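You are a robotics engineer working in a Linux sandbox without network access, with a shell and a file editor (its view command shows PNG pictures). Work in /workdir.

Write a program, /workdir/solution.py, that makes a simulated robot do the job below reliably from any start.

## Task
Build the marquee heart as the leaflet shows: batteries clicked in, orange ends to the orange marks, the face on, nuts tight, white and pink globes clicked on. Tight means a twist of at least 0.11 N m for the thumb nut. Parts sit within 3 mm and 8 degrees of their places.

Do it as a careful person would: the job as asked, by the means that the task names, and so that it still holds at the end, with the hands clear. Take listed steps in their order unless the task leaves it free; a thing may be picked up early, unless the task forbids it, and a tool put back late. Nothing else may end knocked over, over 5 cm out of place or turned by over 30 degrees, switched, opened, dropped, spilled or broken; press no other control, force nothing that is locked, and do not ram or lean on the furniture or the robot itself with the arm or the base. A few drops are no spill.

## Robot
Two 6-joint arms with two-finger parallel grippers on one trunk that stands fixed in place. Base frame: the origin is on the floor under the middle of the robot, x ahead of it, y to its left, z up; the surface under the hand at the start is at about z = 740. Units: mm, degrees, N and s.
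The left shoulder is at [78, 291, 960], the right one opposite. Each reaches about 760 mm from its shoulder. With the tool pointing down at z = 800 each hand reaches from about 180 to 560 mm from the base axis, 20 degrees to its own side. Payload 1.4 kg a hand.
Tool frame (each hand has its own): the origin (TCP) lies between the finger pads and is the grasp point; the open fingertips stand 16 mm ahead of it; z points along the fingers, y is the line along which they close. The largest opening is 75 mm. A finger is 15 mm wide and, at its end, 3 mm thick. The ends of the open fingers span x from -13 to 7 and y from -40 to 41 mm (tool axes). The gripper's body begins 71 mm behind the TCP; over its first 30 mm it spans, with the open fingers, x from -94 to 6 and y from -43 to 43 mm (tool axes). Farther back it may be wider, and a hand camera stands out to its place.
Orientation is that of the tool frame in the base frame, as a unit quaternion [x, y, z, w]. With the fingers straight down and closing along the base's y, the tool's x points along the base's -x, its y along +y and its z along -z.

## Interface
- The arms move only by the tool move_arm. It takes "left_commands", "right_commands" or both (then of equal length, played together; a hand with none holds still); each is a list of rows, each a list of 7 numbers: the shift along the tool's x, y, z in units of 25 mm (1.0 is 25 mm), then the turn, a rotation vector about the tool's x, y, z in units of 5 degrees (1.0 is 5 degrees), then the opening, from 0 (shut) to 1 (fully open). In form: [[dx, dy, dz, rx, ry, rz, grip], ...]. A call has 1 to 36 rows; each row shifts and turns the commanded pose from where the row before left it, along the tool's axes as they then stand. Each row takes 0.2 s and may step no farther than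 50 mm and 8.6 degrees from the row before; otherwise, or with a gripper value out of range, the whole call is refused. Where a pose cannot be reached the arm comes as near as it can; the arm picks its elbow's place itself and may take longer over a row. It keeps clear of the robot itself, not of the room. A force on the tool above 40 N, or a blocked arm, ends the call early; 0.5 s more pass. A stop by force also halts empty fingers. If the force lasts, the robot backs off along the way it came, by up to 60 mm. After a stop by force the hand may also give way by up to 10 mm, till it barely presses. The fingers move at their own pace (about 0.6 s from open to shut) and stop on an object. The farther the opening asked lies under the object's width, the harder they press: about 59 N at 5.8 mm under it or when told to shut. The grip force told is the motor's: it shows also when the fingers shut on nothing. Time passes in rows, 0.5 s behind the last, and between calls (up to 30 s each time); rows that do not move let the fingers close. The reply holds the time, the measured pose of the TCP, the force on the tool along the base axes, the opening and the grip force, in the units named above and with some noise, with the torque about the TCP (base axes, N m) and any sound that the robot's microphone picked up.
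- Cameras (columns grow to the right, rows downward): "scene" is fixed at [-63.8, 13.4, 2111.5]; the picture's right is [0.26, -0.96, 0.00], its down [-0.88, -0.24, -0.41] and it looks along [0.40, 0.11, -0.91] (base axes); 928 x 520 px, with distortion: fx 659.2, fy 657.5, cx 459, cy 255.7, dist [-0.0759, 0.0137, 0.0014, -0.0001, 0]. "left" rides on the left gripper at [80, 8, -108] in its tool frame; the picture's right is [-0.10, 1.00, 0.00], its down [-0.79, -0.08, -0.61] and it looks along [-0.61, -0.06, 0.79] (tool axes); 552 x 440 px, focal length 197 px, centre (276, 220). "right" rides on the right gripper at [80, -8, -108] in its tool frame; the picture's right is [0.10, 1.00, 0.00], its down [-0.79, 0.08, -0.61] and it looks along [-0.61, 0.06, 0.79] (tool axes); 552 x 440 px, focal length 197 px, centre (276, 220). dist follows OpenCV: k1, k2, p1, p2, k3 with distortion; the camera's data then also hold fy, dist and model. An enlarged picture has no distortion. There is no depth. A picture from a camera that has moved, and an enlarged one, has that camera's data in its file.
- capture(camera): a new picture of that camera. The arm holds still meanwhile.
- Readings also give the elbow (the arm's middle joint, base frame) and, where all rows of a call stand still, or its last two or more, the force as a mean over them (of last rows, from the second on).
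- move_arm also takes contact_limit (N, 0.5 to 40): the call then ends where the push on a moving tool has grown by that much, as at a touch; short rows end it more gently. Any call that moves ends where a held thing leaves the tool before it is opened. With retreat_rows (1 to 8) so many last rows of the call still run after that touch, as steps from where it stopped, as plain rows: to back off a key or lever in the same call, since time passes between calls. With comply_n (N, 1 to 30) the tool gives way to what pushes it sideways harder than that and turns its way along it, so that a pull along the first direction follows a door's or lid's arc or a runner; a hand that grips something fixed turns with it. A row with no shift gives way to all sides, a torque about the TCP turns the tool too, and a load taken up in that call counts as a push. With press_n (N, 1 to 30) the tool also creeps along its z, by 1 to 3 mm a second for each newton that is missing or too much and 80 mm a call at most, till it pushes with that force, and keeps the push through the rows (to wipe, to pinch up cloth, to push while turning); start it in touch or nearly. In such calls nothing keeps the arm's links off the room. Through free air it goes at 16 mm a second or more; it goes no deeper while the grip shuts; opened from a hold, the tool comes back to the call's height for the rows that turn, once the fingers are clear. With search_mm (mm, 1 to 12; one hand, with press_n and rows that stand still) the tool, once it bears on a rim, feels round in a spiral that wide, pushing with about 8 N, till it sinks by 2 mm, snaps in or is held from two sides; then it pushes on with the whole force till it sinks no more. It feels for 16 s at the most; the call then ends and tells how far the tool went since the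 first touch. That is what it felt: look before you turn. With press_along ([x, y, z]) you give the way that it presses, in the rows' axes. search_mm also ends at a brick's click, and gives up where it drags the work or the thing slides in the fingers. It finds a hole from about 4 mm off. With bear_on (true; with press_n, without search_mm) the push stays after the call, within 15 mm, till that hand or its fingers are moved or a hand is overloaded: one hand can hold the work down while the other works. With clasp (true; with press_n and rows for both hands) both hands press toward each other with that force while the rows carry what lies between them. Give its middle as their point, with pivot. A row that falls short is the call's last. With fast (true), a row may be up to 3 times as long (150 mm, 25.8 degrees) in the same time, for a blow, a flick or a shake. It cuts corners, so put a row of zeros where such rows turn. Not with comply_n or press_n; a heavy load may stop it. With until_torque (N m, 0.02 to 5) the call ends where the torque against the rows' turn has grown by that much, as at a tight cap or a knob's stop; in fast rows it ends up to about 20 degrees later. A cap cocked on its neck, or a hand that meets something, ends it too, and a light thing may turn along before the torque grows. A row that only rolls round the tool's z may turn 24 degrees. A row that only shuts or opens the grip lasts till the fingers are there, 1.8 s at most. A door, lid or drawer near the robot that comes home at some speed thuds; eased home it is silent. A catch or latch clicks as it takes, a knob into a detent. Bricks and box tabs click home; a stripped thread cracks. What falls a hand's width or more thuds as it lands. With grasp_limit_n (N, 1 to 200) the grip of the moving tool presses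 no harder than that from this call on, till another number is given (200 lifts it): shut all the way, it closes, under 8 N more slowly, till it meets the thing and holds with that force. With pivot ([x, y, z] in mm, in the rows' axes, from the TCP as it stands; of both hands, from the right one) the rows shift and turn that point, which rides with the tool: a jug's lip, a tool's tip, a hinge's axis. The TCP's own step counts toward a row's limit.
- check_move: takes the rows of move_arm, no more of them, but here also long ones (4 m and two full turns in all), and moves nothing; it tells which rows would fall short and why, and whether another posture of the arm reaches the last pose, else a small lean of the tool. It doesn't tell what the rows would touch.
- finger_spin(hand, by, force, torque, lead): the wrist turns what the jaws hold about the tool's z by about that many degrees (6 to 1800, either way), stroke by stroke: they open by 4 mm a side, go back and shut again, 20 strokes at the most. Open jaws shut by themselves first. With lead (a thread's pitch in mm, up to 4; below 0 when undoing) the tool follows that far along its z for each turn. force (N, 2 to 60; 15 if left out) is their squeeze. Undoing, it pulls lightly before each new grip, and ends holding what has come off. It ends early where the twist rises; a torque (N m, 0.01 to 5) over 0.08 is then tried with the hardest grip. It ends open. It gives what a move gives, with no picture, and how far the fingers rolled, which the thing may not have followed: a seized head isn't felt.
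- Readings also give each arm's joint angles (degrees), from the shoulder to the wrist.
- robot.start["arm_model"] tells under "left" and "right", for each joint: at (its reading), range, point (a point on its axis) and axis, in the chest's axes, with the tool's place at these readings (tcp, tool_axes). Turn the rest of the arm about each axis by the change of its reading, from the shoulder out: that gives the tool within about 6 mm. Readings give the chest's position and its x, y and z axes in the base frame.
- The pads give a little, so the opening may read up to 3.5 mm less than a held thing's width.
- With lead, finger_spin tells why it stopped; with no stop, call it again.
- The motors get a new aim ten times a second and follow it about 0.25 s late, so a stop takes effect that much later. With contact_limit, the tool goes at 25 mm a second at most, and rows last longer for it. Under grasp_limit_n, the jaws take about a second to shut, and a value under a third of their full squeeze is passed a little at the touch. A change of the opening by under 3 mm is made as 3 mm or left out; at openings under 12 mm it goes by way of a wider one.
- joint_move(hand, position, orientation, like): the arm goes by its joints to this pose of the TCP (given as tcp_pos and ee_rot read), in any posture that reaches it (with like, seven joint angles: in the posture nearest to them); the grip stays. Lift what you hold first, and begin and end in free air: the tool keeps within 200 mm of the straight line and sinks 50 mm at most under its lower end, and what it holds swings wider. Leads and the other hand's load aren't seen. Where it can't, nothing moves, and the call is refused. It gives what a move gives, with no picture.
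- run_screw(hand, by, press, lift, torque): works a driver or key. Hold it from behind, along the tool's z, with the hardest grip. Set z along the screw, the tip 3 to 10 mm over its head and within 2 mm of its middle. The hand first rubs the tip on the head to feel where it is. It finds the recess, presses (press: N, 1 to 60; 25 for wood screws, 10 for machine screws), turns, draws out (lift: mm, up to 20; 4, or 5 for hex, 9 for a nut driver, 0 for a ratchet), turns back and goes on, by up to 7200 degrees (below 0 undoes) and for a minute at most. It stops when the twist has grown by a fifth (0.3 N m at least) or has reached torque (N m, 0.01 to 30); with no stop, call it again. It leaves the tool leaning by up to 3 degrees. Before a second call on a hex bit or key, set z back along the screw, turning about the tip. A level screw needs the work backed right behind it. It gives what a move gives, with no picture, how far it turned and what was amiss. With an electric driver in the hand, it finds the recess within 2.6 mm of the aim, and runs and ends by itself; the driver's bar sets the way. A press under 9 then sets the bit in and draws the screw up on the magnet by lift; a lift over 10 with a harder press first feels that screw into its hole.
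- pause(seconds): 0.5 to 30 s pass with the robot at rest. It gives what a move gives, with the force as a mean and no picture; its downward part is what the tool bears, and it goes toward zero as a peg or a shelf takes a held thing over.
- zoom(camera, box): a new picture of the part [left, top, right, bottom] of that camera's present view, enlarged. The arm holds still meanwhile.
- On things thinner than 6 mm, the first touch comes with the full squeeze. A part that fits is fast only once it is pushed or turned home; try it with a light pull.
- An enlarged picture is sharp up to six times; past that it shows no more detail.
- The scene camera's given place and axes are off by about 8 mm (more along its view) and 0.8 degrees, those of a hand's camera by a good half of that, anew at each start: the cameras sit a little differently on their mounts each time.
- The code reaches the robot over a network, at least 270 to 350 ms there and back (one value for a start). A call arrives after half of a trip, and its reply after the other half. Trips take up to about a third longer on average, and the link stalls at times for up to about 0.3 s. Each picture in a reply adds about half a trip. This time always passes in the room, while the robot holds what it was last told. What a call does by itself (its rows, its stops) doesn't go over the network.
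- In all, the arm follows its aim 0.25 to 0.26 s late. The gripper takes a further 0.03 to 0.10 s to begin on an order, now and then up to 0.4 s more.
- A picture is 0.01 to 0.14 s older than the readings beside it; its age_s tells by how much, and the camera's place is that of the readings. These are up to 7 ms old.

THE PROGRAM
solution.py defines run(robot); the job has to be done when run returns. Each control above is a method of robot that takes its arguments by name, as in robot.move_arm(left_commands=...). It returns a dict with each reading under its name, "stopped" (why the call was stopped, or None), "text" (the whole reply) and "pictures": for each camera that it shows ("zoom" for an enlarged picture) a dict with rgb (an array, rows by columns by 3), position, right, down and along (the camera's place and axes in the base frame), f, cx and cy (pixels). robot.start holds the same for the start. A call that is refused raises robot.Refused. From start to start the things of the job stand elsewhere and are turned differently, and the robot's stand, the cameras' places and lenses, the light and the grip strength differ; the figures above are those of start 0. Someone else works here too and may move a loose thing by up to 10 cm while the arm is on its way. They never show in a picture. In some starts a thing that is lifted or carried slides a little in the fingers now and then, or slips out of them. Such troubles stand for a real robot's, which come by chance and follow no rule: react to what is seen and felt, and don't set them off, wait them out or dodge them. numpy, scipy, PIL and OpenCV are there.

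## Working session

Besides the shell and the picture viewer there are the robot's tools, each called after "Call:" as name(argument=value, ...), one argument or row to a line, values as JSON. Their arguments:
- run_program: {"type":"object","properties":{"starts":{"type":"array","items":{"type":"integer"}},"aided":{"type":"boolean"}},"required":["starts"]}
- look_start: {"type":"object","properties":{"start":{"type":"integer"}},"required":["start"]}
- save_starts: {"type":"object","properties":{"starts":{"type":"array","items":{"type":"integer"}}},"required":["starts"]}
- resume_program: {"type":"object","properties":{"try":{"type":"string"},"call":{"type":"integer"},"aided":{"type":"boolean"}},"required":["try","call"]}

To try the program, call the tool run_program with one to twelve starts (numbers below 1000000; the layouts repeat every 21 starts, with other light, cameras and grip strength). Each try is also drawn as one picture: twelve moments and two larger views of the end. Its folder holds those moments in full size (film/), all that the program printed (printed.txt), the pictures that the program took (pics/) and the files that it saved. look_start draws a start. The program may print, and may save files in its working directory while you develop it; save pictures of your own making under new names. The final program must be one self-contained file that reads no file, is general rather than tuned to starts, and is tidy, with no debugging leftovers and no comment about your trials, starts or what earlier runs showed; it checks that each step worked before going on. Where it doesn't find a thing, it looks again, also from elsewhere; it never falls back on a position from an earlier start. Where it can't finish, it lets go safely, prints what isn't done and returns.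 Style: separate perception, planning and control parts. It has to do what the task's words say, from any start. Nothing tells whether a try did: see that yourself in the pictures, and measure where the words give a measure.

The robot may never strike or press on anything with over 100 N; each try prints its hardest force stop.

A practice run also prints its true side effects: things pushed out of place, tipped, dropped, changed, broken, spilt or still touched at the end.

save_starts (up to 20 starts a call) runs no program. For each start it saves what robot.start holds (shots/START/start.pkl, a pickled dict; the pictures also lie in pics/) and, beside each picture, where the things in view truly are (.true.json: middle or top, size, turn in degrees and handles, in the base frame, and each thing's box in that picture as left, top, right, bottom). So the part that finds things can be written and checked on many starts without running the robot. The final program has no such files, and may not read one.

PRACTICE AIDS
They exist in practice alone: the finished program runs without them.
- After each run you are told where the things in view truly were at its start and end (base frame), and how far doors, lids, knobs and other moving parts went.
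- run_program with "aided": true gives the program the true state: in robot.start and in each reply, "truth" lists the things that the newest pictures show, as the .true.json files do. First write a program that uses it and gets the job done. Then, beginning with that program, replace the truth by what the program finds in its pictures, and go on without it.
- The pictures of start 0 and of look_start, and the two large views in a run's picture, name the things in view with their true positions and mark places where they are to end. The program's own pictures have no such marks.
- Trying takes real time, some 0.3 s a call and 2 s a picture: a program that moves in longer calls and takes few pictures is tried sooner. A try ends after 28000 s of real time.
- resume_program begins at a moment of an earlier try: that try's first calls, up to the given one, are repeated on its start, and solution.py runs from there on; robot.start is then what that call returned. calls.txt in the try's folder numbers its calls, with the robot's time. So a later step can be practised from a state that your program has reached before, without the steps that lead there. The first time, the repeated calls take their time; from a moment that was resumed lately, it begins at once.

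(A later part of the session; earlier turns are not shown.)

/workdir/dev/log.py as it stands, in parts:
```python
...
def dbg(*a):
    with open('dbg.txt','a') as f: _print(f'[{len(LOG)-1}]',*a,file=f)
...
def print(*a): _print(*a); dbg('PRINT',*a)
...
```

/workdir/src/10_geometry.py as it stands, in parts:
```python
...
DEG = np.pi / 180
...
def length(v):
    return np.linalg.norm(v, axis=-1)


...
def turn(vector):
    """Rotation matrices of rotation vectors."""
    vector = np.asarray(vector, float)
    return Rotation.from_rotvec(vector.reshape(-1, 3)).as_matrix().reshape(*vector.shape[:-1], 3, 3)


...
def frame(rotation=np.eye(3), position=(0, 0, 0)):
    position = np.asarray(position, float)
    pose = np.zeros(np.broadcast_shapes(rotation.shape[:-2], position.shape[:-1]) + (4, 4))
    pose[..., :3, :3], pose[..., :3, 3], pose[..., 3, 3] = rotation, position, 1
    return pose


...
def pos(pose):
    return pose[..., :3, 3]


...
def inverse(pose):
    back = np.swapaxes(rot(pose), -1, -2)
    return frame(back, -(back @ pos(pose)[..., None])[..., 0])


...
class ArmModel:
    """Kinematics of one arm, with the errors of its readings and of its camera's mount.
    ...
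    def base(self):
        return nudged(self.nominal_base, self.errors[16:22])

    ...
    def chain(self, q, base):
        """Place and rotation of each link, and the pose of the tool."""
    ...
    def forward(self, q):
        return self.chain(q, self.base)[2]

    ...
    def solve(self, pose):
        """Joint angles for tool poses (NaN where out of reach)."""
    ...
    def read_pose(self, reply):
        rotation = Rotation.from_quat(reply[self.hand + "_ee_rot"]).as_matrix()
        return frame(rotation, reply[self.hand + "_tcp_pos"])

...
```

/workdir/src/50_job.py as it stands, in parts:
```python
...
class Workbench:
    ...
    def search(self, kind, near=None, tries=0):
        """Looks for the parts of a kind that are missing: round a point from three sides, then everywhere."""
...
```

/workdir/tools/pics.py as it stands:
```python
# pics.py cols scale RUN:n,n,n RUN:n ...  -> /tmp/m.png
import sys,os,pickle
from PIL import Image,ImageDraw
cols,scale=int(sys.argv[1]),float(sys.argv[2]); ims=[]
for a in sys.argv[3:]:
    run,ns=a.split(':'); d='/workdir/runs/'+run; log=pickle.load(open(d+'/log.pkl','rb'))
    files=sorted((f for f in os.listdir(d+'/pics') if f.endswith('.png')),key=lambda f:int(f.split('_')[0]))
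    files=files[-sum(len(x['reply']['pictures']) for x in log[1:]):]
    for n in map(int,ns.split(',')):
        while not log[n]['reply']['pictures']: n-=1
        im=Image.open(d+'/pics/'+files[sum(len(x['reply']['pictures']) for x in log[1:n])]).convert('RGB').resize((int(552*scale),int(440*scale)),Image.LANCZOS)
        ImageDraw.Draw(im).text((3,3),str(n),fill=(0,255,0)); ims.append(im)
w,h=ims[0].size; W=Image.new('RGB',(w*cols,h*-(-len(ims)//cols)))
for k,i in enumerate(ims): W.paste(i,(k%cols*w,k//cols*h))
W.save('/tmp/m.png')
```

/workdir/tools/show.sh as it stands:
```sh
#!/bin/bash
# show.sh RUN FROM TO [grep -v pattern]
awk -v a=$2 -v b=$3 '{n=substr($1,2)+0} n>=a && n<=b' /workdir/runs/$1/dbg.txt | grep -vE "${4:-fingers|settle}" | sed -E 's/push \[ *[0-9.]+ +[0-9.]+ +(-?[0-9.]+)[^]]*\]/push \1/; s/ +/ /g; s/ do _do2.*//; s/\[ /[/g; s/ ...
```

```bash
cd /workdir && cat > /tmp/v.py <<'E'
exec(open('/workdir/dev/load.py').read())
np.set_printoptions(precision=1)
L=pickle.load(open('/workdir/runs/020_start105/log.pkl','rb')); m=ArmModel('left',L[0]['reply']); m.errors=L[211]['view']['errors']; print((m.errors/m.SPREAD).round(1))
P=None
for n,e in enumerate(L):
    if e['name']=='start' or (e['name']=='move_arm' and 'left_commands' in e['args'] and e['reply']['stopped']): P=m.read_pose(e['reply']); continue
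    if e['name']=='move_arm' and 'left_commands' in e['args']:
        for r in e['args']['left_commands']: P=P@frame(turn(np.array(r[3:6])*5*DEG),np.array(r[:3])*25)
        if n>=206:
            mv=e.get('move'); print(n,'cmd',pos(P),np.degrees(m.solve(m.base@inverse(m.nominal_base)@P))[1:4],'read',np.array(e['reply']['left_tcp_pos']),*(['aim',pos(m.chain(mv['aim'],m.nominal_base)[2]),'goal',pos(mv['goal']),np.degrees(m.solve(mv['goal']))[1:4],'pose',pos(mv['pose'])] if mv else []))
print(L[213]['reply']['text'][:900])
E
python /tmp/v.py | cut -c1-220
```

```text
[ 0.1 -0.5  0.  -1.9  0.2 -0.4  0.7 -1.4  0.3 -1.1  0.1 -0.3  0.4 -0.6 -1.1 -0.  -1.2  0.   0.6 -0.4 -0.6  0. ]
206 cmd [332.8  32.4 764.4] [47.2 94.7 46.2] read [333.1  32.5 759.5] aim [332.9  33.4 762.9] goal [337.3  21.3 760.7] [48.6 93.7 41.1] pose [339.2  20.4 760.7]
207 cmd [332.8  32.4 764.4] [47.2 94.7 46.2] read [333.   32.5 759.7]
208 cmd [334.2  31.  806.8] [42.1 92.4 53.4] read [331.9  33.5 799.9] aim [334.5  31.8 805.3] goal [337.3  21.3 800.7] [43.6 92.3 47.6] pose [337.6  21.2 801.4]
210 cmd [586.7 189.2 801.4] [71.  37.2 72.9] read [587.3 190.1 799.8] aim [586.5 190.4 799.1] goal [597.2 189.3 814.8] [71.4 35.7 68. ] pose [595.4 189.3 806.8]
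213 cmd [591.2 188.6 789.8] [78.4 24.7 79.3] read [582.4 190.2 771.3] aim [590.4 190.  786.2] goal [600.4 187.9 798.2] [79.4 23.1 74.3] pose [590.8 189.1 776.4]
214 cmd [594.5 187.4 785.6] [77.1 28.4 75.7] read [601.8 187.8 792.3] aim [593.7 188.8 782. ] goal [600.4 187.9 784.2] [79.3 26.5 71. ] pose [609.8 187.9 799.5]
215 cmd [586.1 190.5 780.4] [79.  25.2 79.6] read [588.6 191.2 782.8]
216 cmd [586.1 190.5 780.4] [79.  25.2 79.6] read [591.5 190.2 789.6]
time: 449.0
left_tcp_pos: [582.4, 190.2, 771.3]
left_ee_rot: [0.803, -0.582, 0.026, 0.125]
left_ft_force: [8.9, 0.3, -2.5]
left_wrist_torque: [-0.02, 0.06, -0.02]
left_grip_width: 19.8
left_grasp_force: 21.9
left_joint angles: [3.3, 81.1, 0.0, 23.3, 80.8, 76.3, 110.9]
left_elbow: [339.9, 283.9, 1000.9]
right_tcp_pos: [249.6, -389.2, 1018.2]
right_ee_rot: [0.246, 0.963, -0.024, 0.103]
right_ft_force: [-0.7, 0.7, -0.7]
right_wrist_torque: [-0.02, -0.01, -0.02]
right_grip_width: 30.7
right_grasp_force: 0.0
right_joint angles: [-25.5, -14.5, 0.0, 107.6, 74.8, 90.4, 3.1]
right_elbow: [18.1, -279.9, 1216.1]
left joints allow a turn about the tool's z of: [0.0, 0.0]
chest position: [0.1, 0.1, 959.9]
chest axes: [[1.0, 0.0, 0.0], [0.0, 1.0, 0.0], [0.0, 0.0, 1.0]]
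```

```bash
cd /workdir && cat > /tmp/v.py <<'E'
import pickle,glob,numpy as np
np.set_printoptions(precision=1,suppress=True,linewidth=200)
R=[]
for f in sorted(glob.glob('/workdir/runs/020_*/log.pkl')):
    L=pickle.load(open(f,'rb')); s=int(f.split('start')[1].split('/')[0])
    for n,e in enumerate(L):
        if 'move' in e and n>80: m=e['move']; R.append((s,n,*np.degrees(m['q']),*m['miss'][:3],np.degrees(m['aim'][2])))
R=np.array(R); d=np.linalg.norm(R[:,8:10],axis=1)
for a,b in zip((0,25,30,35,40,45,50,60,80,110),(25,30,35,40,45,50,60,80,110,180)):
    k=(R[:,4]>=a)&(R[:,4]<b)
    if k.any(): print(a,b,k.sum(),'xy',np.percentile(d[k],[50,90,100]),'z',np.percentile(R[k,10],[0,10,50,90,100]))
for r in R[(R[:,4]<36)|(d>9)|(R[:,10]<-7)][:60]: print(r.round().astype(int))
E
python /tmp/v.py | sed -E 's/ +/ /g'
```

```text
0 25 6 xy [3.9 9.5 9.6] z [-21.8 -12.5 -0.7 13.8 15.3]
25 30 14 xy [ 2.5 6.3 10.8] z [-23. -8.3 -0.1 8.2 11.8]
30 35 17 xy [1.1 2.4 3.2] z [-8. -4.4 0.4 6.9 10.3]
35 40 48 xy [1.4 3.1 5.9] z [-8.9 -5.3 0.5 3.4 11. ]
40 45 91 xy [1.5 2.8 4.4] z [-7.8 -2.4 0.6 2.7 7.2]
45 50 132 xy [1.8 4.2 6.5] z [-9.8 -2.9 -0.5 2.6 8.1]
50 60 282 xy [1.6 3.3 5.7] z [-12.4 -2.7 -0.4 2.6 10.1]
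60 80 550 xy [ 1.4 3.5 13.9] z [-20.3 -2.6 -0.1 2.6 11.9]
80 110 1210 xy [1. 2.4 7.9] z [-5.2 -1.7 -0.2 2.1 12.8]
110 180 480 xy [1.1 2.4 5. ] z [-4.3 -1.8 -0.3 1.6 11.3]
[105 105 -6 66 50 64 -7 -97 -2 1 -7 50]
[ 105 210 -3 72 35 74 -14 -111 -2 0 -8 36]
[ 105 213 -3 81 23 81 -14 -111 -10 1 -22 23]
[ 105 214 -3 78 24 77 -14 -111 9 0 15 27]
[112 149 -18 73 28 57 -2 3 0 -1 2 30]
[112 151 -18 72 34 52 -2 3 2 -1 5 35]
[112 156 -18 73 31 56 -2 3 0 0 -1 31]
[112 572 35 77 32 66 30 106 2 -1 -8 35]
[112 575 35 80 26 69 32 106 1 0 -3 29]
[112 576 35 79 31 65 33 106 0 1 6 31]
[112 726 29 71 30 69 -6 31 2 2 10 31]
[112 728 29 74 31 66 -6 31 -1 0 -1 31]
[112 729 29 75 35 61 -6 31 0 0 -2 35]
[112 730 29 75 34 62 -5 31 0 0 0 34]
[112 732 29 76 26 70 -6 31 -2 -1 -8 27]
[ 112 802 -10 81 26 56 -33 -116 1 -1 -2 27]
[ 112 804 -10 84 26 55 -33 -116 -1 0 -2 27]
[ 112 805 -10 89 22 53 -33 -116 2 -1 0 23]
[ 112 806 -10 89 18 55 -33 -116 6 -1 12 23]
[ 112 807 -10 88 24 52 -34 -116 1 -1 -1 24]
[ 112 809 -10 85 22 58 -33 -116 1 0 -3 24]
[115 114 -60 73 27 62 24 -53 2 -4 4 31]
[115 116 -60 73 33 57 24 -53 1 -1 -2 35]
[115 119 -60 72 30 60 24 -53 1 -1 0 31]
[115 174 13 74 35 60 20 111 -5 -1 -9 36]
[115 176 13 77 32 58 19 111 3 0 3 32]
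[115 179 13 75 31 61 20 111 2 -1 9 31]
[115 776 -22 79 26 36 -34 37 3 -1 3 28]
[115 779 22 76 26 39 27 -41 5 1 12 26]
[115 976 27 70 40 30 -1 1 -3 -1 -9 39]
[115 978 31 72 35 35 -19 21 0 -1 1 34]
[ 115 1088 12 73 30 53 12 -37 -1 -2 -3 30]
[ 115 1205 8 69 39 39 -5 -57 -3 0 -8 39]
[ 115 1334 -3 70 35 49 -10 21 -1 1 0 35]
[117 888 -12 67 35 74 -17 76 -1 1 -6 35]
[117 891 -11 64 45 66 15 -73 -5 2 -9 45]
[117 980 -11 66 35 73 15 -73 3 0 -1 36]
[ 117 1476 6 71 32 49 5 -10 1 1 4 29]
[ 117 1523 -14 82 27 60 38 104 -5 1 -8 26]
[ 117 1638 19 77 32 59 -30 -104 0 0 1 33]
[ 117 1640 20 76 36 54 -33 -106 1 0 0 37]
[ 117 1642 19 77 41 49 -33 -106 -2 -1 -8 40]
[122 288 -20 69 29 78 16 -74 2 -1 2 30]
[122 368 -13 56 66 53 6 -58 6 -12 -3 68]
[122 371 -13 55 59 62 6 -58 3 -1 -12 61]
[122 372 -4 54 47 77 -17 -92 5 1 -10 50]
[122 377 7 36 62 77 8 10 -2 -9 -8 63]
[122 380 8 58 30 77 -2 55 -10 -4 -23 33]
[122 383 -15 37 69 49 8 -11 -14 -2 -20 70]
[122 412 -36 40 72 61 18 89 -5 0 -13 72]
[122 420 8 55 29 74 -2 55 7 0 9 33]
[122 468 8 55 30 74 -2 55 5 0 7 33]
```

```bash
cd /workdir && cat > /tmp/v.py <<'E'
exec(open('/workdir/dev/load.py').read()); import glob
np.set_printoptions(precision=1)
R=[]
for f in sorted(glob.glob('/workdir/runs/020_*/log.pkl')):
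    L=pickle.load(open(f,'rb')); s=int(f.split('start')[1].split('/')[0]); M=ArmModel('left',L[0]['reply'])
    for n,e in enumerate(L[:-1]):
        if 'move' in e and n>80 and 'view' in L[n+1] and np.isfinite(L[n+1]['view']['q']).all():
            m=e['move']; d=pos(M.forward(L[n+1]['view']['q']))-pos(M.forward(m['q'])); rows=e['args'][m['hand']+'_commands']
            R.append((s,n,m['q'][2]/DEG,length(m['miss'][:3]),length(d),length(m['miss'][:3]+d),len(rows),e['reply']['time']-L[n-1]['reply'].get('time',np.nan)))
R=np.array(R)
for a,b in ((0,2),(2,4),(4,6),(6,9),(9,40)):
    k=(R[:,3]>=a)&(R[:,3]<b); print('miss',a,b,k.sum(),'moved',np.percentile(R[k,4],[50,75,90,100]),'miss after',np.percentile(R[k,5],[50,90]),'q3',np.percentile(R[k,2],[10,50,90]))
for a,b in ((0,35),(35,45),(45,55),(55,70),(70,90),(90,180)):
    k=(R[:,2]>=a)&(R[:,2]<b); print('q3',a,b,k.sum(),'moved',np.percentile(R[k,4],[50,75,90,100]))
for s in np.unique(R[:,0]): k=R[:,0]==s; print(s,np.percentile(R[k,4],[50,75,90,100]),np.percentile(R[k,3],[50,90]))
E
python /tmp/v.py
```

```text
miss 0 2 734 moved [  0.7   1.    1.2 182.6] miss after [1.4 2.2] q3 [ 56.5 103.4 117.1]
miss 2 4 447 moved [0.8 1.1 1.3 3.6] miss after [2.7 3.9] q3 [ 45.3  74.  110.5]
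miss 4 6 112 moved [0.8 1.  1.4 2.1] miss after [4.8 5.9] q3 [44.  65.7 99.3]
miss 6 9 46 moved [0.9 1.2 1.3 3. ] miss after [6.9 8.6] q3 [37.2 73.1 94.2]
miss 9 40 17 moved [ 1.5  2.1  3.4 10.1] miss after [12.7 23.5] q3 [28.4 47.4 88.4]
q3 0 35 23 moved [ 1.   1.6  2.8 10.1]
q3 35 45 73 moved [0.7 1.1 1.5 2.7]
q3 45 55 144 moved [0.7 1.  1.3 2.2]
q3 55 70 225 moved [0.8 1.1 1.3 3.6]
q3 70 90 248 moved [0.8 1.1 1.4 2. ]
q3 90 180 643 moved [  0.7   1.    1.2 182.6]
105.0 [0.9 1.3 1.7 3. ] [2.7 6.3]
106.0 [0.7 1.3 1.6 2. ] [1.9 3.3]
108.0 [0.8 1.  1.1 1.5] [1.2 2.1]
112.0 [0.7 0.9 1.1 2.7] [1.7 3.8]
113.0 [0.8 1.2 1.4 2.1] [2.  4.8]
115.0 [ 0.7  1.   1.3 10.1] [2.3 4.7]
117.0 [0.9 1.1 1.3 2. ] [2.1 4.6]
122.0 [  0.6   0.8   1.1 182.6] [2.7 8.5]
```

```bash
cd /workdir && tools/show.sh 020_start106 160 223 'settle|push 0' | cut -c1-150 | head -48
```

```text
[161] hold [-0.9 0.2 9.6] ax [-.03 .02 -1.] q1.00 n139 
[162] measure heart [.08 -.71 -1.43 .13 -.12 -.09] q.91 n245
[164] height 4.8
[165] push -3. off [-1.9 -3.5 0.4] F [0.1 0.2 2.1] M [-.05 .04 .02] w 20.2
[165] height 5.2
[166] fingers 27.96 -> 28.0 0.0
[168] measure heart [-0.5 .39 -.57 .21 -.03 -0.] q.93 n261
[169] FAILED it isn't on its seat < take_back inspect screw_nut_on persist
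[169] PRINT nut 1: it isn't on its seat
[169] plan nut L pick [362.3 66. 791.2] ax [0. 0. -1.] place [362.3 66. 791.2] ax [0. 0. -1.] last
[172] refresh nut True [361. 59.5 781.7] ax [-.99 .12 0.] q.53 1 
[172] plan nut L pick [353.4 60.5 788.8] ax [.73 -.09 -.68] place [399.6 332. 759.6] ax [.03 -.38 -.92] rest az 1
[174] refresh nut True [365.8 60. 779.6] ax [.67 .74 0.] q.55 2 
[174] plan nut L pick [365.8 60. 790.1] ax [0. 0. -1.] place [400. 328. 761.] ax [0. -0. -1.] rest az 0
[176] refresh nut True [363.5 58.1 781.9] ax [-0.4 -.92 -.03] q.53 3 
[176] plan nut R pick [360.2 50.8 788.7] ax [.31 0.7 -.65] place [385.7 -440.4 759.6] ax [-.16 -.35 -.92] rest az 1
[179] refresh nut True [363.6 59.4 781.8] ax [-.47 -.88 -0.] q.57 4 
[183] fingers 0 -> 21.0 21.3
[185] hold [-0.1 -0.7 7.3] ax [.63 .11 -.77] q.65 n131 
[187] hold [-0. -0.7 7.2] ax [.63 .12 -.77] q.67 n132 
[190] fingers 31.0 -> 30.8 0.0
[192] refresh nut True [379.7 -450.6 748.5] ax [-0. -.03 1.] q.94 1 
[192] plan nut R pick [379.7 -451. 759.] ax [0. .03 -1.] place [362.3 66. 791.2] ax [0. 0. -1.] last
[192] plan nut R pick [379.7 -451. 759.] ax [0. .03 -1.] place [362.3 66. 791.2] ax [0. 0. -1.] last
[194] refresh nut True [380.5 -451.6 752.5] ax [-.01 -.03 1.] q.96 2 
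[197] fingers 0 -> 19.6 21.5
[199] hold [-0.9 0.2 10.3] ax [-.06 0. -1.] q.92 n136 
[201] hold [-1. 0.2 10.5] ax [-.06 0. -1.] q.97 n136 
[202] measure heart [-.17 .49 -1.48 .23 -.05 .03] q.93 n247
[204] height 5.4
[205] push -3. off [-1.3 -3.1 0.1] F [-3.3 -4. 1.6] M [-.01 -.05 0.] w 19.6
[205] height 5.5
[206] fingers 27.96 -> 27.7 0.0
[208] measure heart [.33 -.68 -0.4 .22 -.02 -.01] q.91 n264
[209] FAILED it isn't on its seat < take_back inspect screw_nut_on persist
[209] PRINT nut 1: it isn't on its seat
[209] plan nut L pick [362.5 65.8 791.2] ax [0. 0. -1.] place [362.5 65.8 791.2] ax [0. 0. -1.] last
[212] refresh nut False [362.5 65.8 780.7] ax [0. 0. 1.] q.96 0 
[214] SEARCH nut (array([362.45, 65.8 , 780.7]), 3) [[387.0, 39.0, 780.0], [262.0, -111.0, 750.0], [451.0, -419.0, 748.0]]
[216] refresh nut True [386.8 40.6 781.1] ax [-.55 -.83 -0.] q.97 1 
[216] FAILED no hand can get at it < hover fetch screw_nut_on persist
[216] PRINT nut 1: no hand can get at it
[218] refresh nut True [391.7 37. 779.8] ax [-0.5 -.87 0.] q.75 1 
[218] FAILED no hand can get at it < hover fetch screw_nut_on persist
[218] PRINT nut 1: no hand can get at it
[220] refresh nut True [386.7 39.7 781.1] ax [-.55 -.83 -0.] q.95 1 
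[220] FAILED no hand can get at it < hover fetch screw_nut_on persist
[220] PRINT nut 1: no hand can get at it
```

```bash
cd /workdir && cat > tools/offers.py <<'E'
import sys,glob,re
want=sys.argv[2]
for f in sorted(glob.glob(f'/workdir/runs/{sys.argv[1]}*/dbg.txt')):
    out=[]; step=''; pend=False
    for l in open(f):
        if '=====' in l: step=l
        if want not in step: continue
        m=re.search(r'push \[ *0\. +0\. +-3\..*off \[([^]]*)\]',l)
        if m: o=[float(x) for x in m[1].split()]; out.append(f'| {l.split()[0]} {(o[0]**2+o[1]**2)**.5:.1f}'); pend=2
        elif pend==2 and ' height ' in l: out.append('h'+l.split()[-1]); pend=1
        elif pend and ' inspect ' in l and 'FAIL' not in l: out.append('ok'+(' z'+re.search(r'\[([^]]*)\]',l[6:])[1].split()[2] if want=='nut' else '')); pend=0
        elif pend and 'FAILED' in l: out.append('FAIL'); pend=0
    print(f.split('/')[3],*out)
E
python tools/offers.py 020 nut; python tools/offers.py 020 globe;  python tools/offers.py 020 battery
```

```text
020_start105 | [215] 4.6 h2.2 FAIL
020_start106 | [165] 4.0 h5.2 FAIL | [205] 3.4 h5.5 FAIL
020_start108
020_start112 | [163] 2.7 h5.6 ok z4.9 | [430] 0.5 h3.6 ok z3.5 | [577] 0.8 h2.6 FAIL
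020_start113 | [187] 0.9 h4.0 ok z4. | [363] 2.7 h3.8 ok z0.1 | [499] 1.6 h3.3 ok z3.5
020_start115 | [186] 0.8 h1.0 ok z4.7 | [412] 1.1 h5.4 ok z3.9 | [605] 1.7 h6.0 ok z5.1
020_start117 | [163] 0.7 h2.5 ok z0.8 | [428] 2.1 h4.0 ok z3.4 | [673] 0.7 h4.3 ok z3.5
020_start122 | [162] 1.5 h4.5 ok z2.8 | [306] 3.2 h5.1 ok z0.3
020_start105
020_start106
020_start108
020_start112 | [787] 0.9 h0.7 ok | [850] 0.4 h1.0 ok
020_start113 | [662] 0.5 h0.4 ok | [719] 0.5 h0.2 ok | [777] 3.5 h6.2 | [783] 2.8 h5.3 | [789] 1.1 h-0.9 ok | [844] 0.6 h0.5 ok | [884] 0.6 h0.3 ok | [944] 0.1 h0.6 ok | [1006] 1.1 h-0.4 ok | [1043] 0.6 h1.7 ok | [1094] 0.8 h0.6 ok | [1136] 0.5 h0.8 ok | [1174] 1.4 h0.7 ok | [1245] 1.2 h0.0 ok
020_start115 | [764] 0.6 h0.7 ok | [832] 0.6 h0.8 ok | [887] 0.9 h0.2 ok | [925] 0.3 h0.6 ok | [965] 0.5 h-0.1 ok | [1022] 0.5 h0.9 ok | [1077] 1.1 h0.9 ok | [1138] 0.9 h1.6 ok | [1180] 1.0 h8.1 | [1186] 0.8 h6.7 | [1192] 2.5 h6.9 | [1198] 2.4 h1.3 ok | [1270] 0.6 h0.2 ok | [1323] 2.0 h0.5 ok | [1378] 0.8 h1.1 ok
020_start117 | [1033] 0.2 h2.3 ok | [1121] 0.4 h2.5 ok | [1175] 0.6 h0.9 ok | [1229] 1.2 h1.0 ok | [1286] 0.1 h1.1 ok | [1345] 0.3 h1.5 ok | [1465] 0.3 h1.3 ok | [1512] 0.7 h1.0 ok | [1570] 0.3 h0.6 ok | [1627] 0.5 h0.8 ok | [1687] 1.0 h0.6 ok | [1730] 0.4 h1.3 ok
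020_start122
020_start105 | [99] 1.3 h8.0 | [110] 0.6 h4.2 ok | [132] 1.7 h4.4 ok
020_start106 | [97] 0.8 h3.1 ok | [119] 2.5 h6.8 ok
020_start108
020_start112 | [98] 0.1 h4.8 ok | [119] 0.3 h4.8 ok
020_start113 | [95] 2.3 h9.2 | [101] 0.5 h4.1 ok | [122] 3.1 h9.0 ok
020_start115 | [97] 2.2 h9.8 | [103] 0.3 h4.0 ok | [126] 1.1 h4.9 ok
020_start117 | [97] 1.1 h4.9 ok | [118] 0.5 h5.2 ok
020_start122 | [94] 0.1 h4.6 ok | [115] 0.4 h5.1 ok
```

```bash
cd /workdir && cat > tools/nut.py <<'E'
import sys,re
for a in sys.argv[1:]:
    run,lo,hi=a.split(':'); out=[]
    for l in open(f'/workdir/runs/{run}/dbg.txt'):
        if l[0]!='[': continue
        n=int(l[1:l.index(']')])
        if not int(lo)<=n<=int(hi): continue
        v=[[float(y) for y in x.split()] for x in re.findall(r'\[([-\d. e]+)\]',l)]
        if ' push ' in l and v[1][2]<-4: out.append(f'{v[4][2]*100:.0f}({(v[2][0]**2+v[2][1]**2)**.5:.0f},{v[2][2]:.0f})')
        elif 'fingers 0' in l: out.append(f'|{n} w{float(l.split()[-2]):.0f} g{float(l.split()[-1]):.0f}')
        elif 'measure' in l and (abs(v[1][0])+abs(v[1][1])>3 or abs(v[1][5])>1): out.append(f'BOX{v[1][0]:.0f},{v[1][1]:.0f},{v[1][5]:.0f}')
        elif 'PRINT' in l: out.append('\n  !'+l[l.index('PRINT')+6:][:62].strip())
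        elif '=====' in l: out.append('\n'+run+l[l.index('=====')+5:][:7])
        elif '] inspect' in l: out.append(f'insp{v[1][:3]}')
    print(*out)
E
python tools/nut.py 020_start113:160:640 020_start122:140:372 020_start112:540:715 020_start117:140:400
```

```text
insp[-0.6, -0.7, 0.3] 
020_start113 nut 1  |179 w20 g21 insp[-0.4, -0.5, 4.0] |196 w20 g12 8(2,-2) 4(1,-2) |204 w20 g16 6(2,1) 4(1,0) |212 w20 g15 9(3,-2) 5(2,-3) |220 w20 g16 3(1,-0) 8(2,-1) |228 w20 g15 5(2,0) 3(1,0) |236 w20 g12 6(2,0) 6(1,0) |244 w20 g12 5(2,0) 2(1,-0) |252 w20 g15 6(2,0) 5(2,0) |260 w19 g28 4(1,2) 4(1,1) |268 w19 g26 7(2,0) 6(2,-0) |276 w19 g28 7(1,1) 6(1,0) |284 w19 g27 5(3,-0) 8(1,-1) |292 w19 g27 6(2,0) 26(1,-4) |300 w20 g27 11(2,-0) 27(4,-6) |308 w20 g28 12(2,-2) 27(2,-6) |316 w20 g27 17(3,-0) |323 w20 g27 14(2,-0) 15(2,-6) |331 w20 g23 21(1,-1) |338 w19 g44 33(1,-2) BOX1,0,-1 insp[-0.1, -0.3, -0.6] 
020_start113 nut 2  |355 w20 g22 insp[0.0, 1.2, 0.1] |372 w20 g28 5(0,-4) 7(2,-4) |380 w20 g28 4(2,-4) 9(3,-4) |388 w19 g27 0(2,-3) 6(2,-3) |396 w19 g27 3(3,-2) 5(1,-2) |404 w19 g28 6(3,-1) 6(2,-1) |412 w20 g28 6(2,-2) 4(2,-3) |420 w20 g28 5(3,-3) 5(2,-3) |428 w20 g28 7(3,-2) 6(2,-3) |436 w20 g27 3(5,-3) 1(1,-4) |444 w19 g44 4(4,-5) 5(1,-6) |452 w19 g44 7(4,-6) 46(6,-6) |460 w20 g45 16(4,-6) 15(17,-6) |468 w20 g44 33(4,-6) |475 w20 g44 29(2,-6) insp[0.0, -0.1, -0.0] 
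020_start113 nut 3  |491 w20 g21 insp[0.5, 0.5, 3.5] |509 w20 g8 3(1,-4) 7(0,-5) |517 w20 g16 2(1,-1) 5(1,-2) |525 w20 g8 3(0,-3) 5(1,-4) |533 w20 g16 3(1,-1) 3(1,-2) |541 w20 g16 -1(2,-1) 3(1,-1) |549 w20 g8 6(0,-2) 7(2,-3) |557 w20 g17 9(1,-1) 5(1,-2) |565 w19 g28 8(2,-0) 4(2,-1) |573 w19 g28 3(2,-2) 5(1,-3) |581 w19 g29 4(2,-4) 6(1,-4) |589 w20 g28 7(2,-4) 12(1,-4) |597 w20 g28 4(1,-3) 3(1,-4) |605 w20 g28 1(2,-4) 19(6,-5) |613 w20 g28 25(1,-4) |620 w20 g24 23(1,-2) insp[-0.4, 0.1, -0.5] 
020_start113 white  |638 w24 g23Traceback (most recent call last):
  File "/workdir/tools/nut.py", line 11, in <module>
    elif 'measure' in l and (abs(v[1][0])+abs(v[1][1])>3 or abs(v[1][5])>1): out.append(f'BOX{v[1][0]:.0f},{v[1][1]:.0f},{v[1][5]:.0f}')
                                 ~^^^
IndexError: list index out of range
```

```bash
cd /workdir && sed -i 's/\[-\\d. e\]+/[-+\\d. e]+/' tools/nut.py; python tools/nut.py 020_start122:140:372 020_start112:540:715 020_start117:140:400; tools/show.sh 020_start122 360 385 | cut -c1-130
```

```text
[361] measure heart [9.93 -3.97 .44 -.13 .11 -3.53] q.98 n242
[364] push -8 off [1. -2.5 -1.1] F [-1.6 0.7 7.] M [-.01 .03 .08] w 0.0
[365] push -8 off [-7.4 -3.9 -5.6] F [5.7 -1.7 7.1] M [0. .04 .02] w 0.0
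[366] push 0 off [-5.7 -3.3 -3.5] F [1. -0.9 -1.6] M [-.01 -.02 .02] w 0.0
[369] measure heart [-2.67 0.8 -.93 -.01 .01 1.74] q.03 n216
[369] FAILED the box isn't where it was < measure_box tighten screw_nut_on persist
[371] PRINT nut 2: the box isn't where it wasTraceback (most recent call last):
  File "/workdir/tools/nut.py", line 11, in <module>
    elif 'measure' in l and (abs(v[1][0])+abs(v[1][1])>3 or abs(v[1][5])>1): out.append(f'BOX{v[1][0]:.0f},{v[1][1]:.0f},{v[1][5]:.0f}')
                                 ~^^^
IndexError: list index out of range
```

```bash
cd /workdir && sed -i "s/elif 'measure' in l/elif '] measure' in l/" tools/nut.py; python tools/nut.py 020_start122:140:372 020_start112:540:715 020_start117:140:400
```

```text
insp[-0.2, 0.4, 0.7] 
020_start122 nut 1  |154 w20 g21 insp[-0.4, 0.3, 2.8] |171 w20 g8 1(0,-2) 5(2,-8) |179 w20 g15 1(0,-1) 5(1,-2) |187 w20 g14 6(1,-3) -1(1,-3) |195 w20 g15 0(1,-3) 1(1,-4) |203 w20 g14 3(0,-2) 3(2,-3) |211 w20 g26 2(0,-3) 3(2,-3) |219 w20 g27 2(0,-4) 3(2,-4) |227 w20 g27 5(0,-4) 6(1,-5) |235 w20 g26 4(0,-3) 4(0,-4) |243 w20 g25 3(1,-4) 28(4,-5) |251 w20 g25 9(1,-3) 21(3,-5) BOX1,1,-1 |259 w20 g26 16(0,-2) 20(6,-5) |267 w20 g26 15(1,-5) 14(6,-5) |275 w20 g26 20(2,-5) |282 w20 g26 22(0,-5) insp[-0.0, -0.0, 0.0] 
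020_start122 nut 2  |297 w20 g21 insp[-0.0, 1.9, 0.3] |315 w20 g25 8(1,-3) 7(6,-3) |323 w0 g20 6(1,-1) 5(2,-1) |331 w0 g9 7(1,-0) 5(3,-1) |339 w0 g10 3(1,-1) 1(3,-1) |347 w0 g10 -3(1,-1) 8(7,-5) BOX9,-3,-3 |355 w1 g0 0(3,-0) 7(9,-5) BOX10,-4,-4 |363 w0 g0 8(3,-1) 2(8,-6) BOX-3,1,2 
  !nut 2: the box isn't where it was
|544 w20 g25 18(2,-2) |551 w20 g26 28(1,-4) insp[-0.2, 0.2, -0.2] 
020_start112 nut 3  |569 w20 g25 
  !nut 3: the place is out of reach insp[0.1, 0.1, 4.5] BOX-1,-3,3 
  !nut 3: the box isn't where it was insp[-0.4, 0.4, 3.7] |595 w20 g14 4(2,-2) 4(1,-3) |603 w20 g15 4(1,-2) 2(0,-2) |611 w20 g14 0(2,-2) 2(1,-2) |619 w20 g15 5(2,-2) 0(1,-2) |627 w20 g14 7(1,-2) 7(1,-2) |635 w20 g14 3(1,-2) 0(1,-2) |643 w20 g14 5(1,-1) 2(1,-2) |651 w20 g14 9(1,-2) 5(1,-2) |659 w20 g25 4(1,-2) 4(1,-3) |667 w20 g24 4(2,-2) 4(0,-3) |675 w20 g24 5(2,-2) 3(0,-3) |683 w20 g24 0(1,-2) 3(1,-3) |691 w20 g25 3(1,-2) 15(1,-5) |699 w20 g24 14(1,-4) 6(10,-5) |707 w20 g25 17(1,-2) |714 w20 g25 18(1,-4)Traceback (most recent call last):
  File "/workdir/tools/nut.py", line 9, in <module>
    if ' push ' in l and v[1][2]<-4: out.append(f'{v[4][2]*100:.0f}({(v[2][0]**2+v[2][1]**2)**.5:.0f},{v[2][2]:.0f})')
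                         ~^^^
IndexError: list index out of range
```

```bash
cd /workdir && sed -i "s/if ' push ' in l/if '] push ' in l/" tools/nut.py; python tools/nut.py 020_start117:140:400; python tools/pics.py 4 0.6 020_start122:310,329,353,369,373,375,379,385
```

```text
insp[-0.0, -0.6, 0.4] 
020_start117 nut 1  |155 w20 g21 BOX2,2,-1 insp[2.1, -0.6, 0.8] |172 w20 g12 8(1,-1) 9(0,-1) |180 w20 g23 4(2,-2) 6(1,-3) |188 w20 g29 6(2,-2) 9(1,-2) |196 w20 g29 1(2,-2) 6(1,-3) |204 w20 g24 8(2,-0) 6(0,-1) |212 w20 g24 7(3,-2) 10(1,-2) |220 w20 g23 9(4,-1) 5(1,-1) |228 w20 g24 6(4,-1) 6(1,-1) |236 w20 g24 2(4,-1) 5(1,-2) |244 w20 g28 -1(5,-2) 8(2,-3) |252 w20 g29 3(5,-3) 9(1,-3) |260 w19 g41 7(5,-4) 6(2,-4) |268 w20 g42 5(4,-4) 
  !nut 1: stopped in row 15 (left hand): the held thing left the BOX-4,4,-1 insp[0.2, 0.3, -0.6] |279 w20 g23 5(3,-1) 
  !nut 1: stopped in row 7 (left hand): the held thing left the t BOX-2,2,-0 insp[0.0, 0.3, -0.6] |290 w20 g23 12(3,-5) 17(13,-5) |298 w20 g23 7(2,-2) 24(4,-6) |306 w20 g29 10(2,-3) 24(2,-6) |314 w20 g30 14(2,-2) 25(3,-6) |322 w20 g23 8(2,-4) 19(12,-6) |330 w20 g23 9(1,-3) 24(6,-6) |338 w20 g30 16(1,-4) 21(3,-6) |346 w20 g29 15(2,-3) 27(2,-6) |354 w20 g23 15(2,-0) 18(2,-6) |362 w20 g42 22(2,-2) |369 w20 g42 21(3,-3) 21(4,-6) |377 w20 g40 24(2,-5) |384 w19 g41 24(2,-1) insp[-0.4, 0.3, -0.8] 
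020_start117 nut 2 
```

View /tmp/m.png

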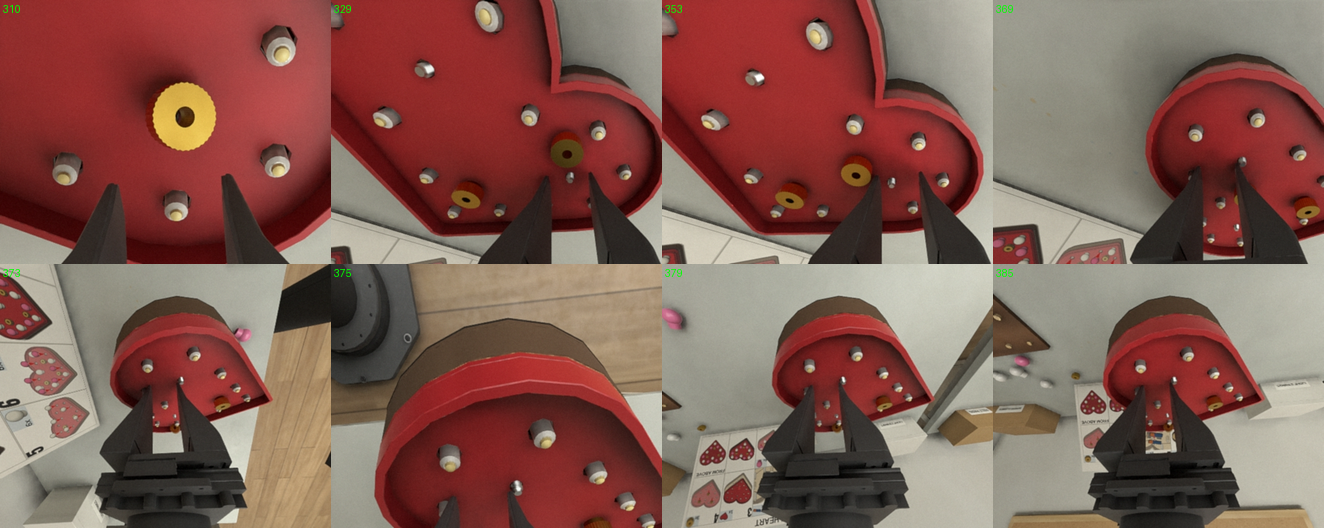

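```bash
cd /workdir && ls && wc -l src/*
```

```text
dev
pics
runs
shots
solution.py
src
start0
tools
  339 src/10_geometry.py
  662 src/20_perception.py
  382 src/30_planning.py
  142 src/40_control.py
  523 src/50_job.py
 2048 total
```

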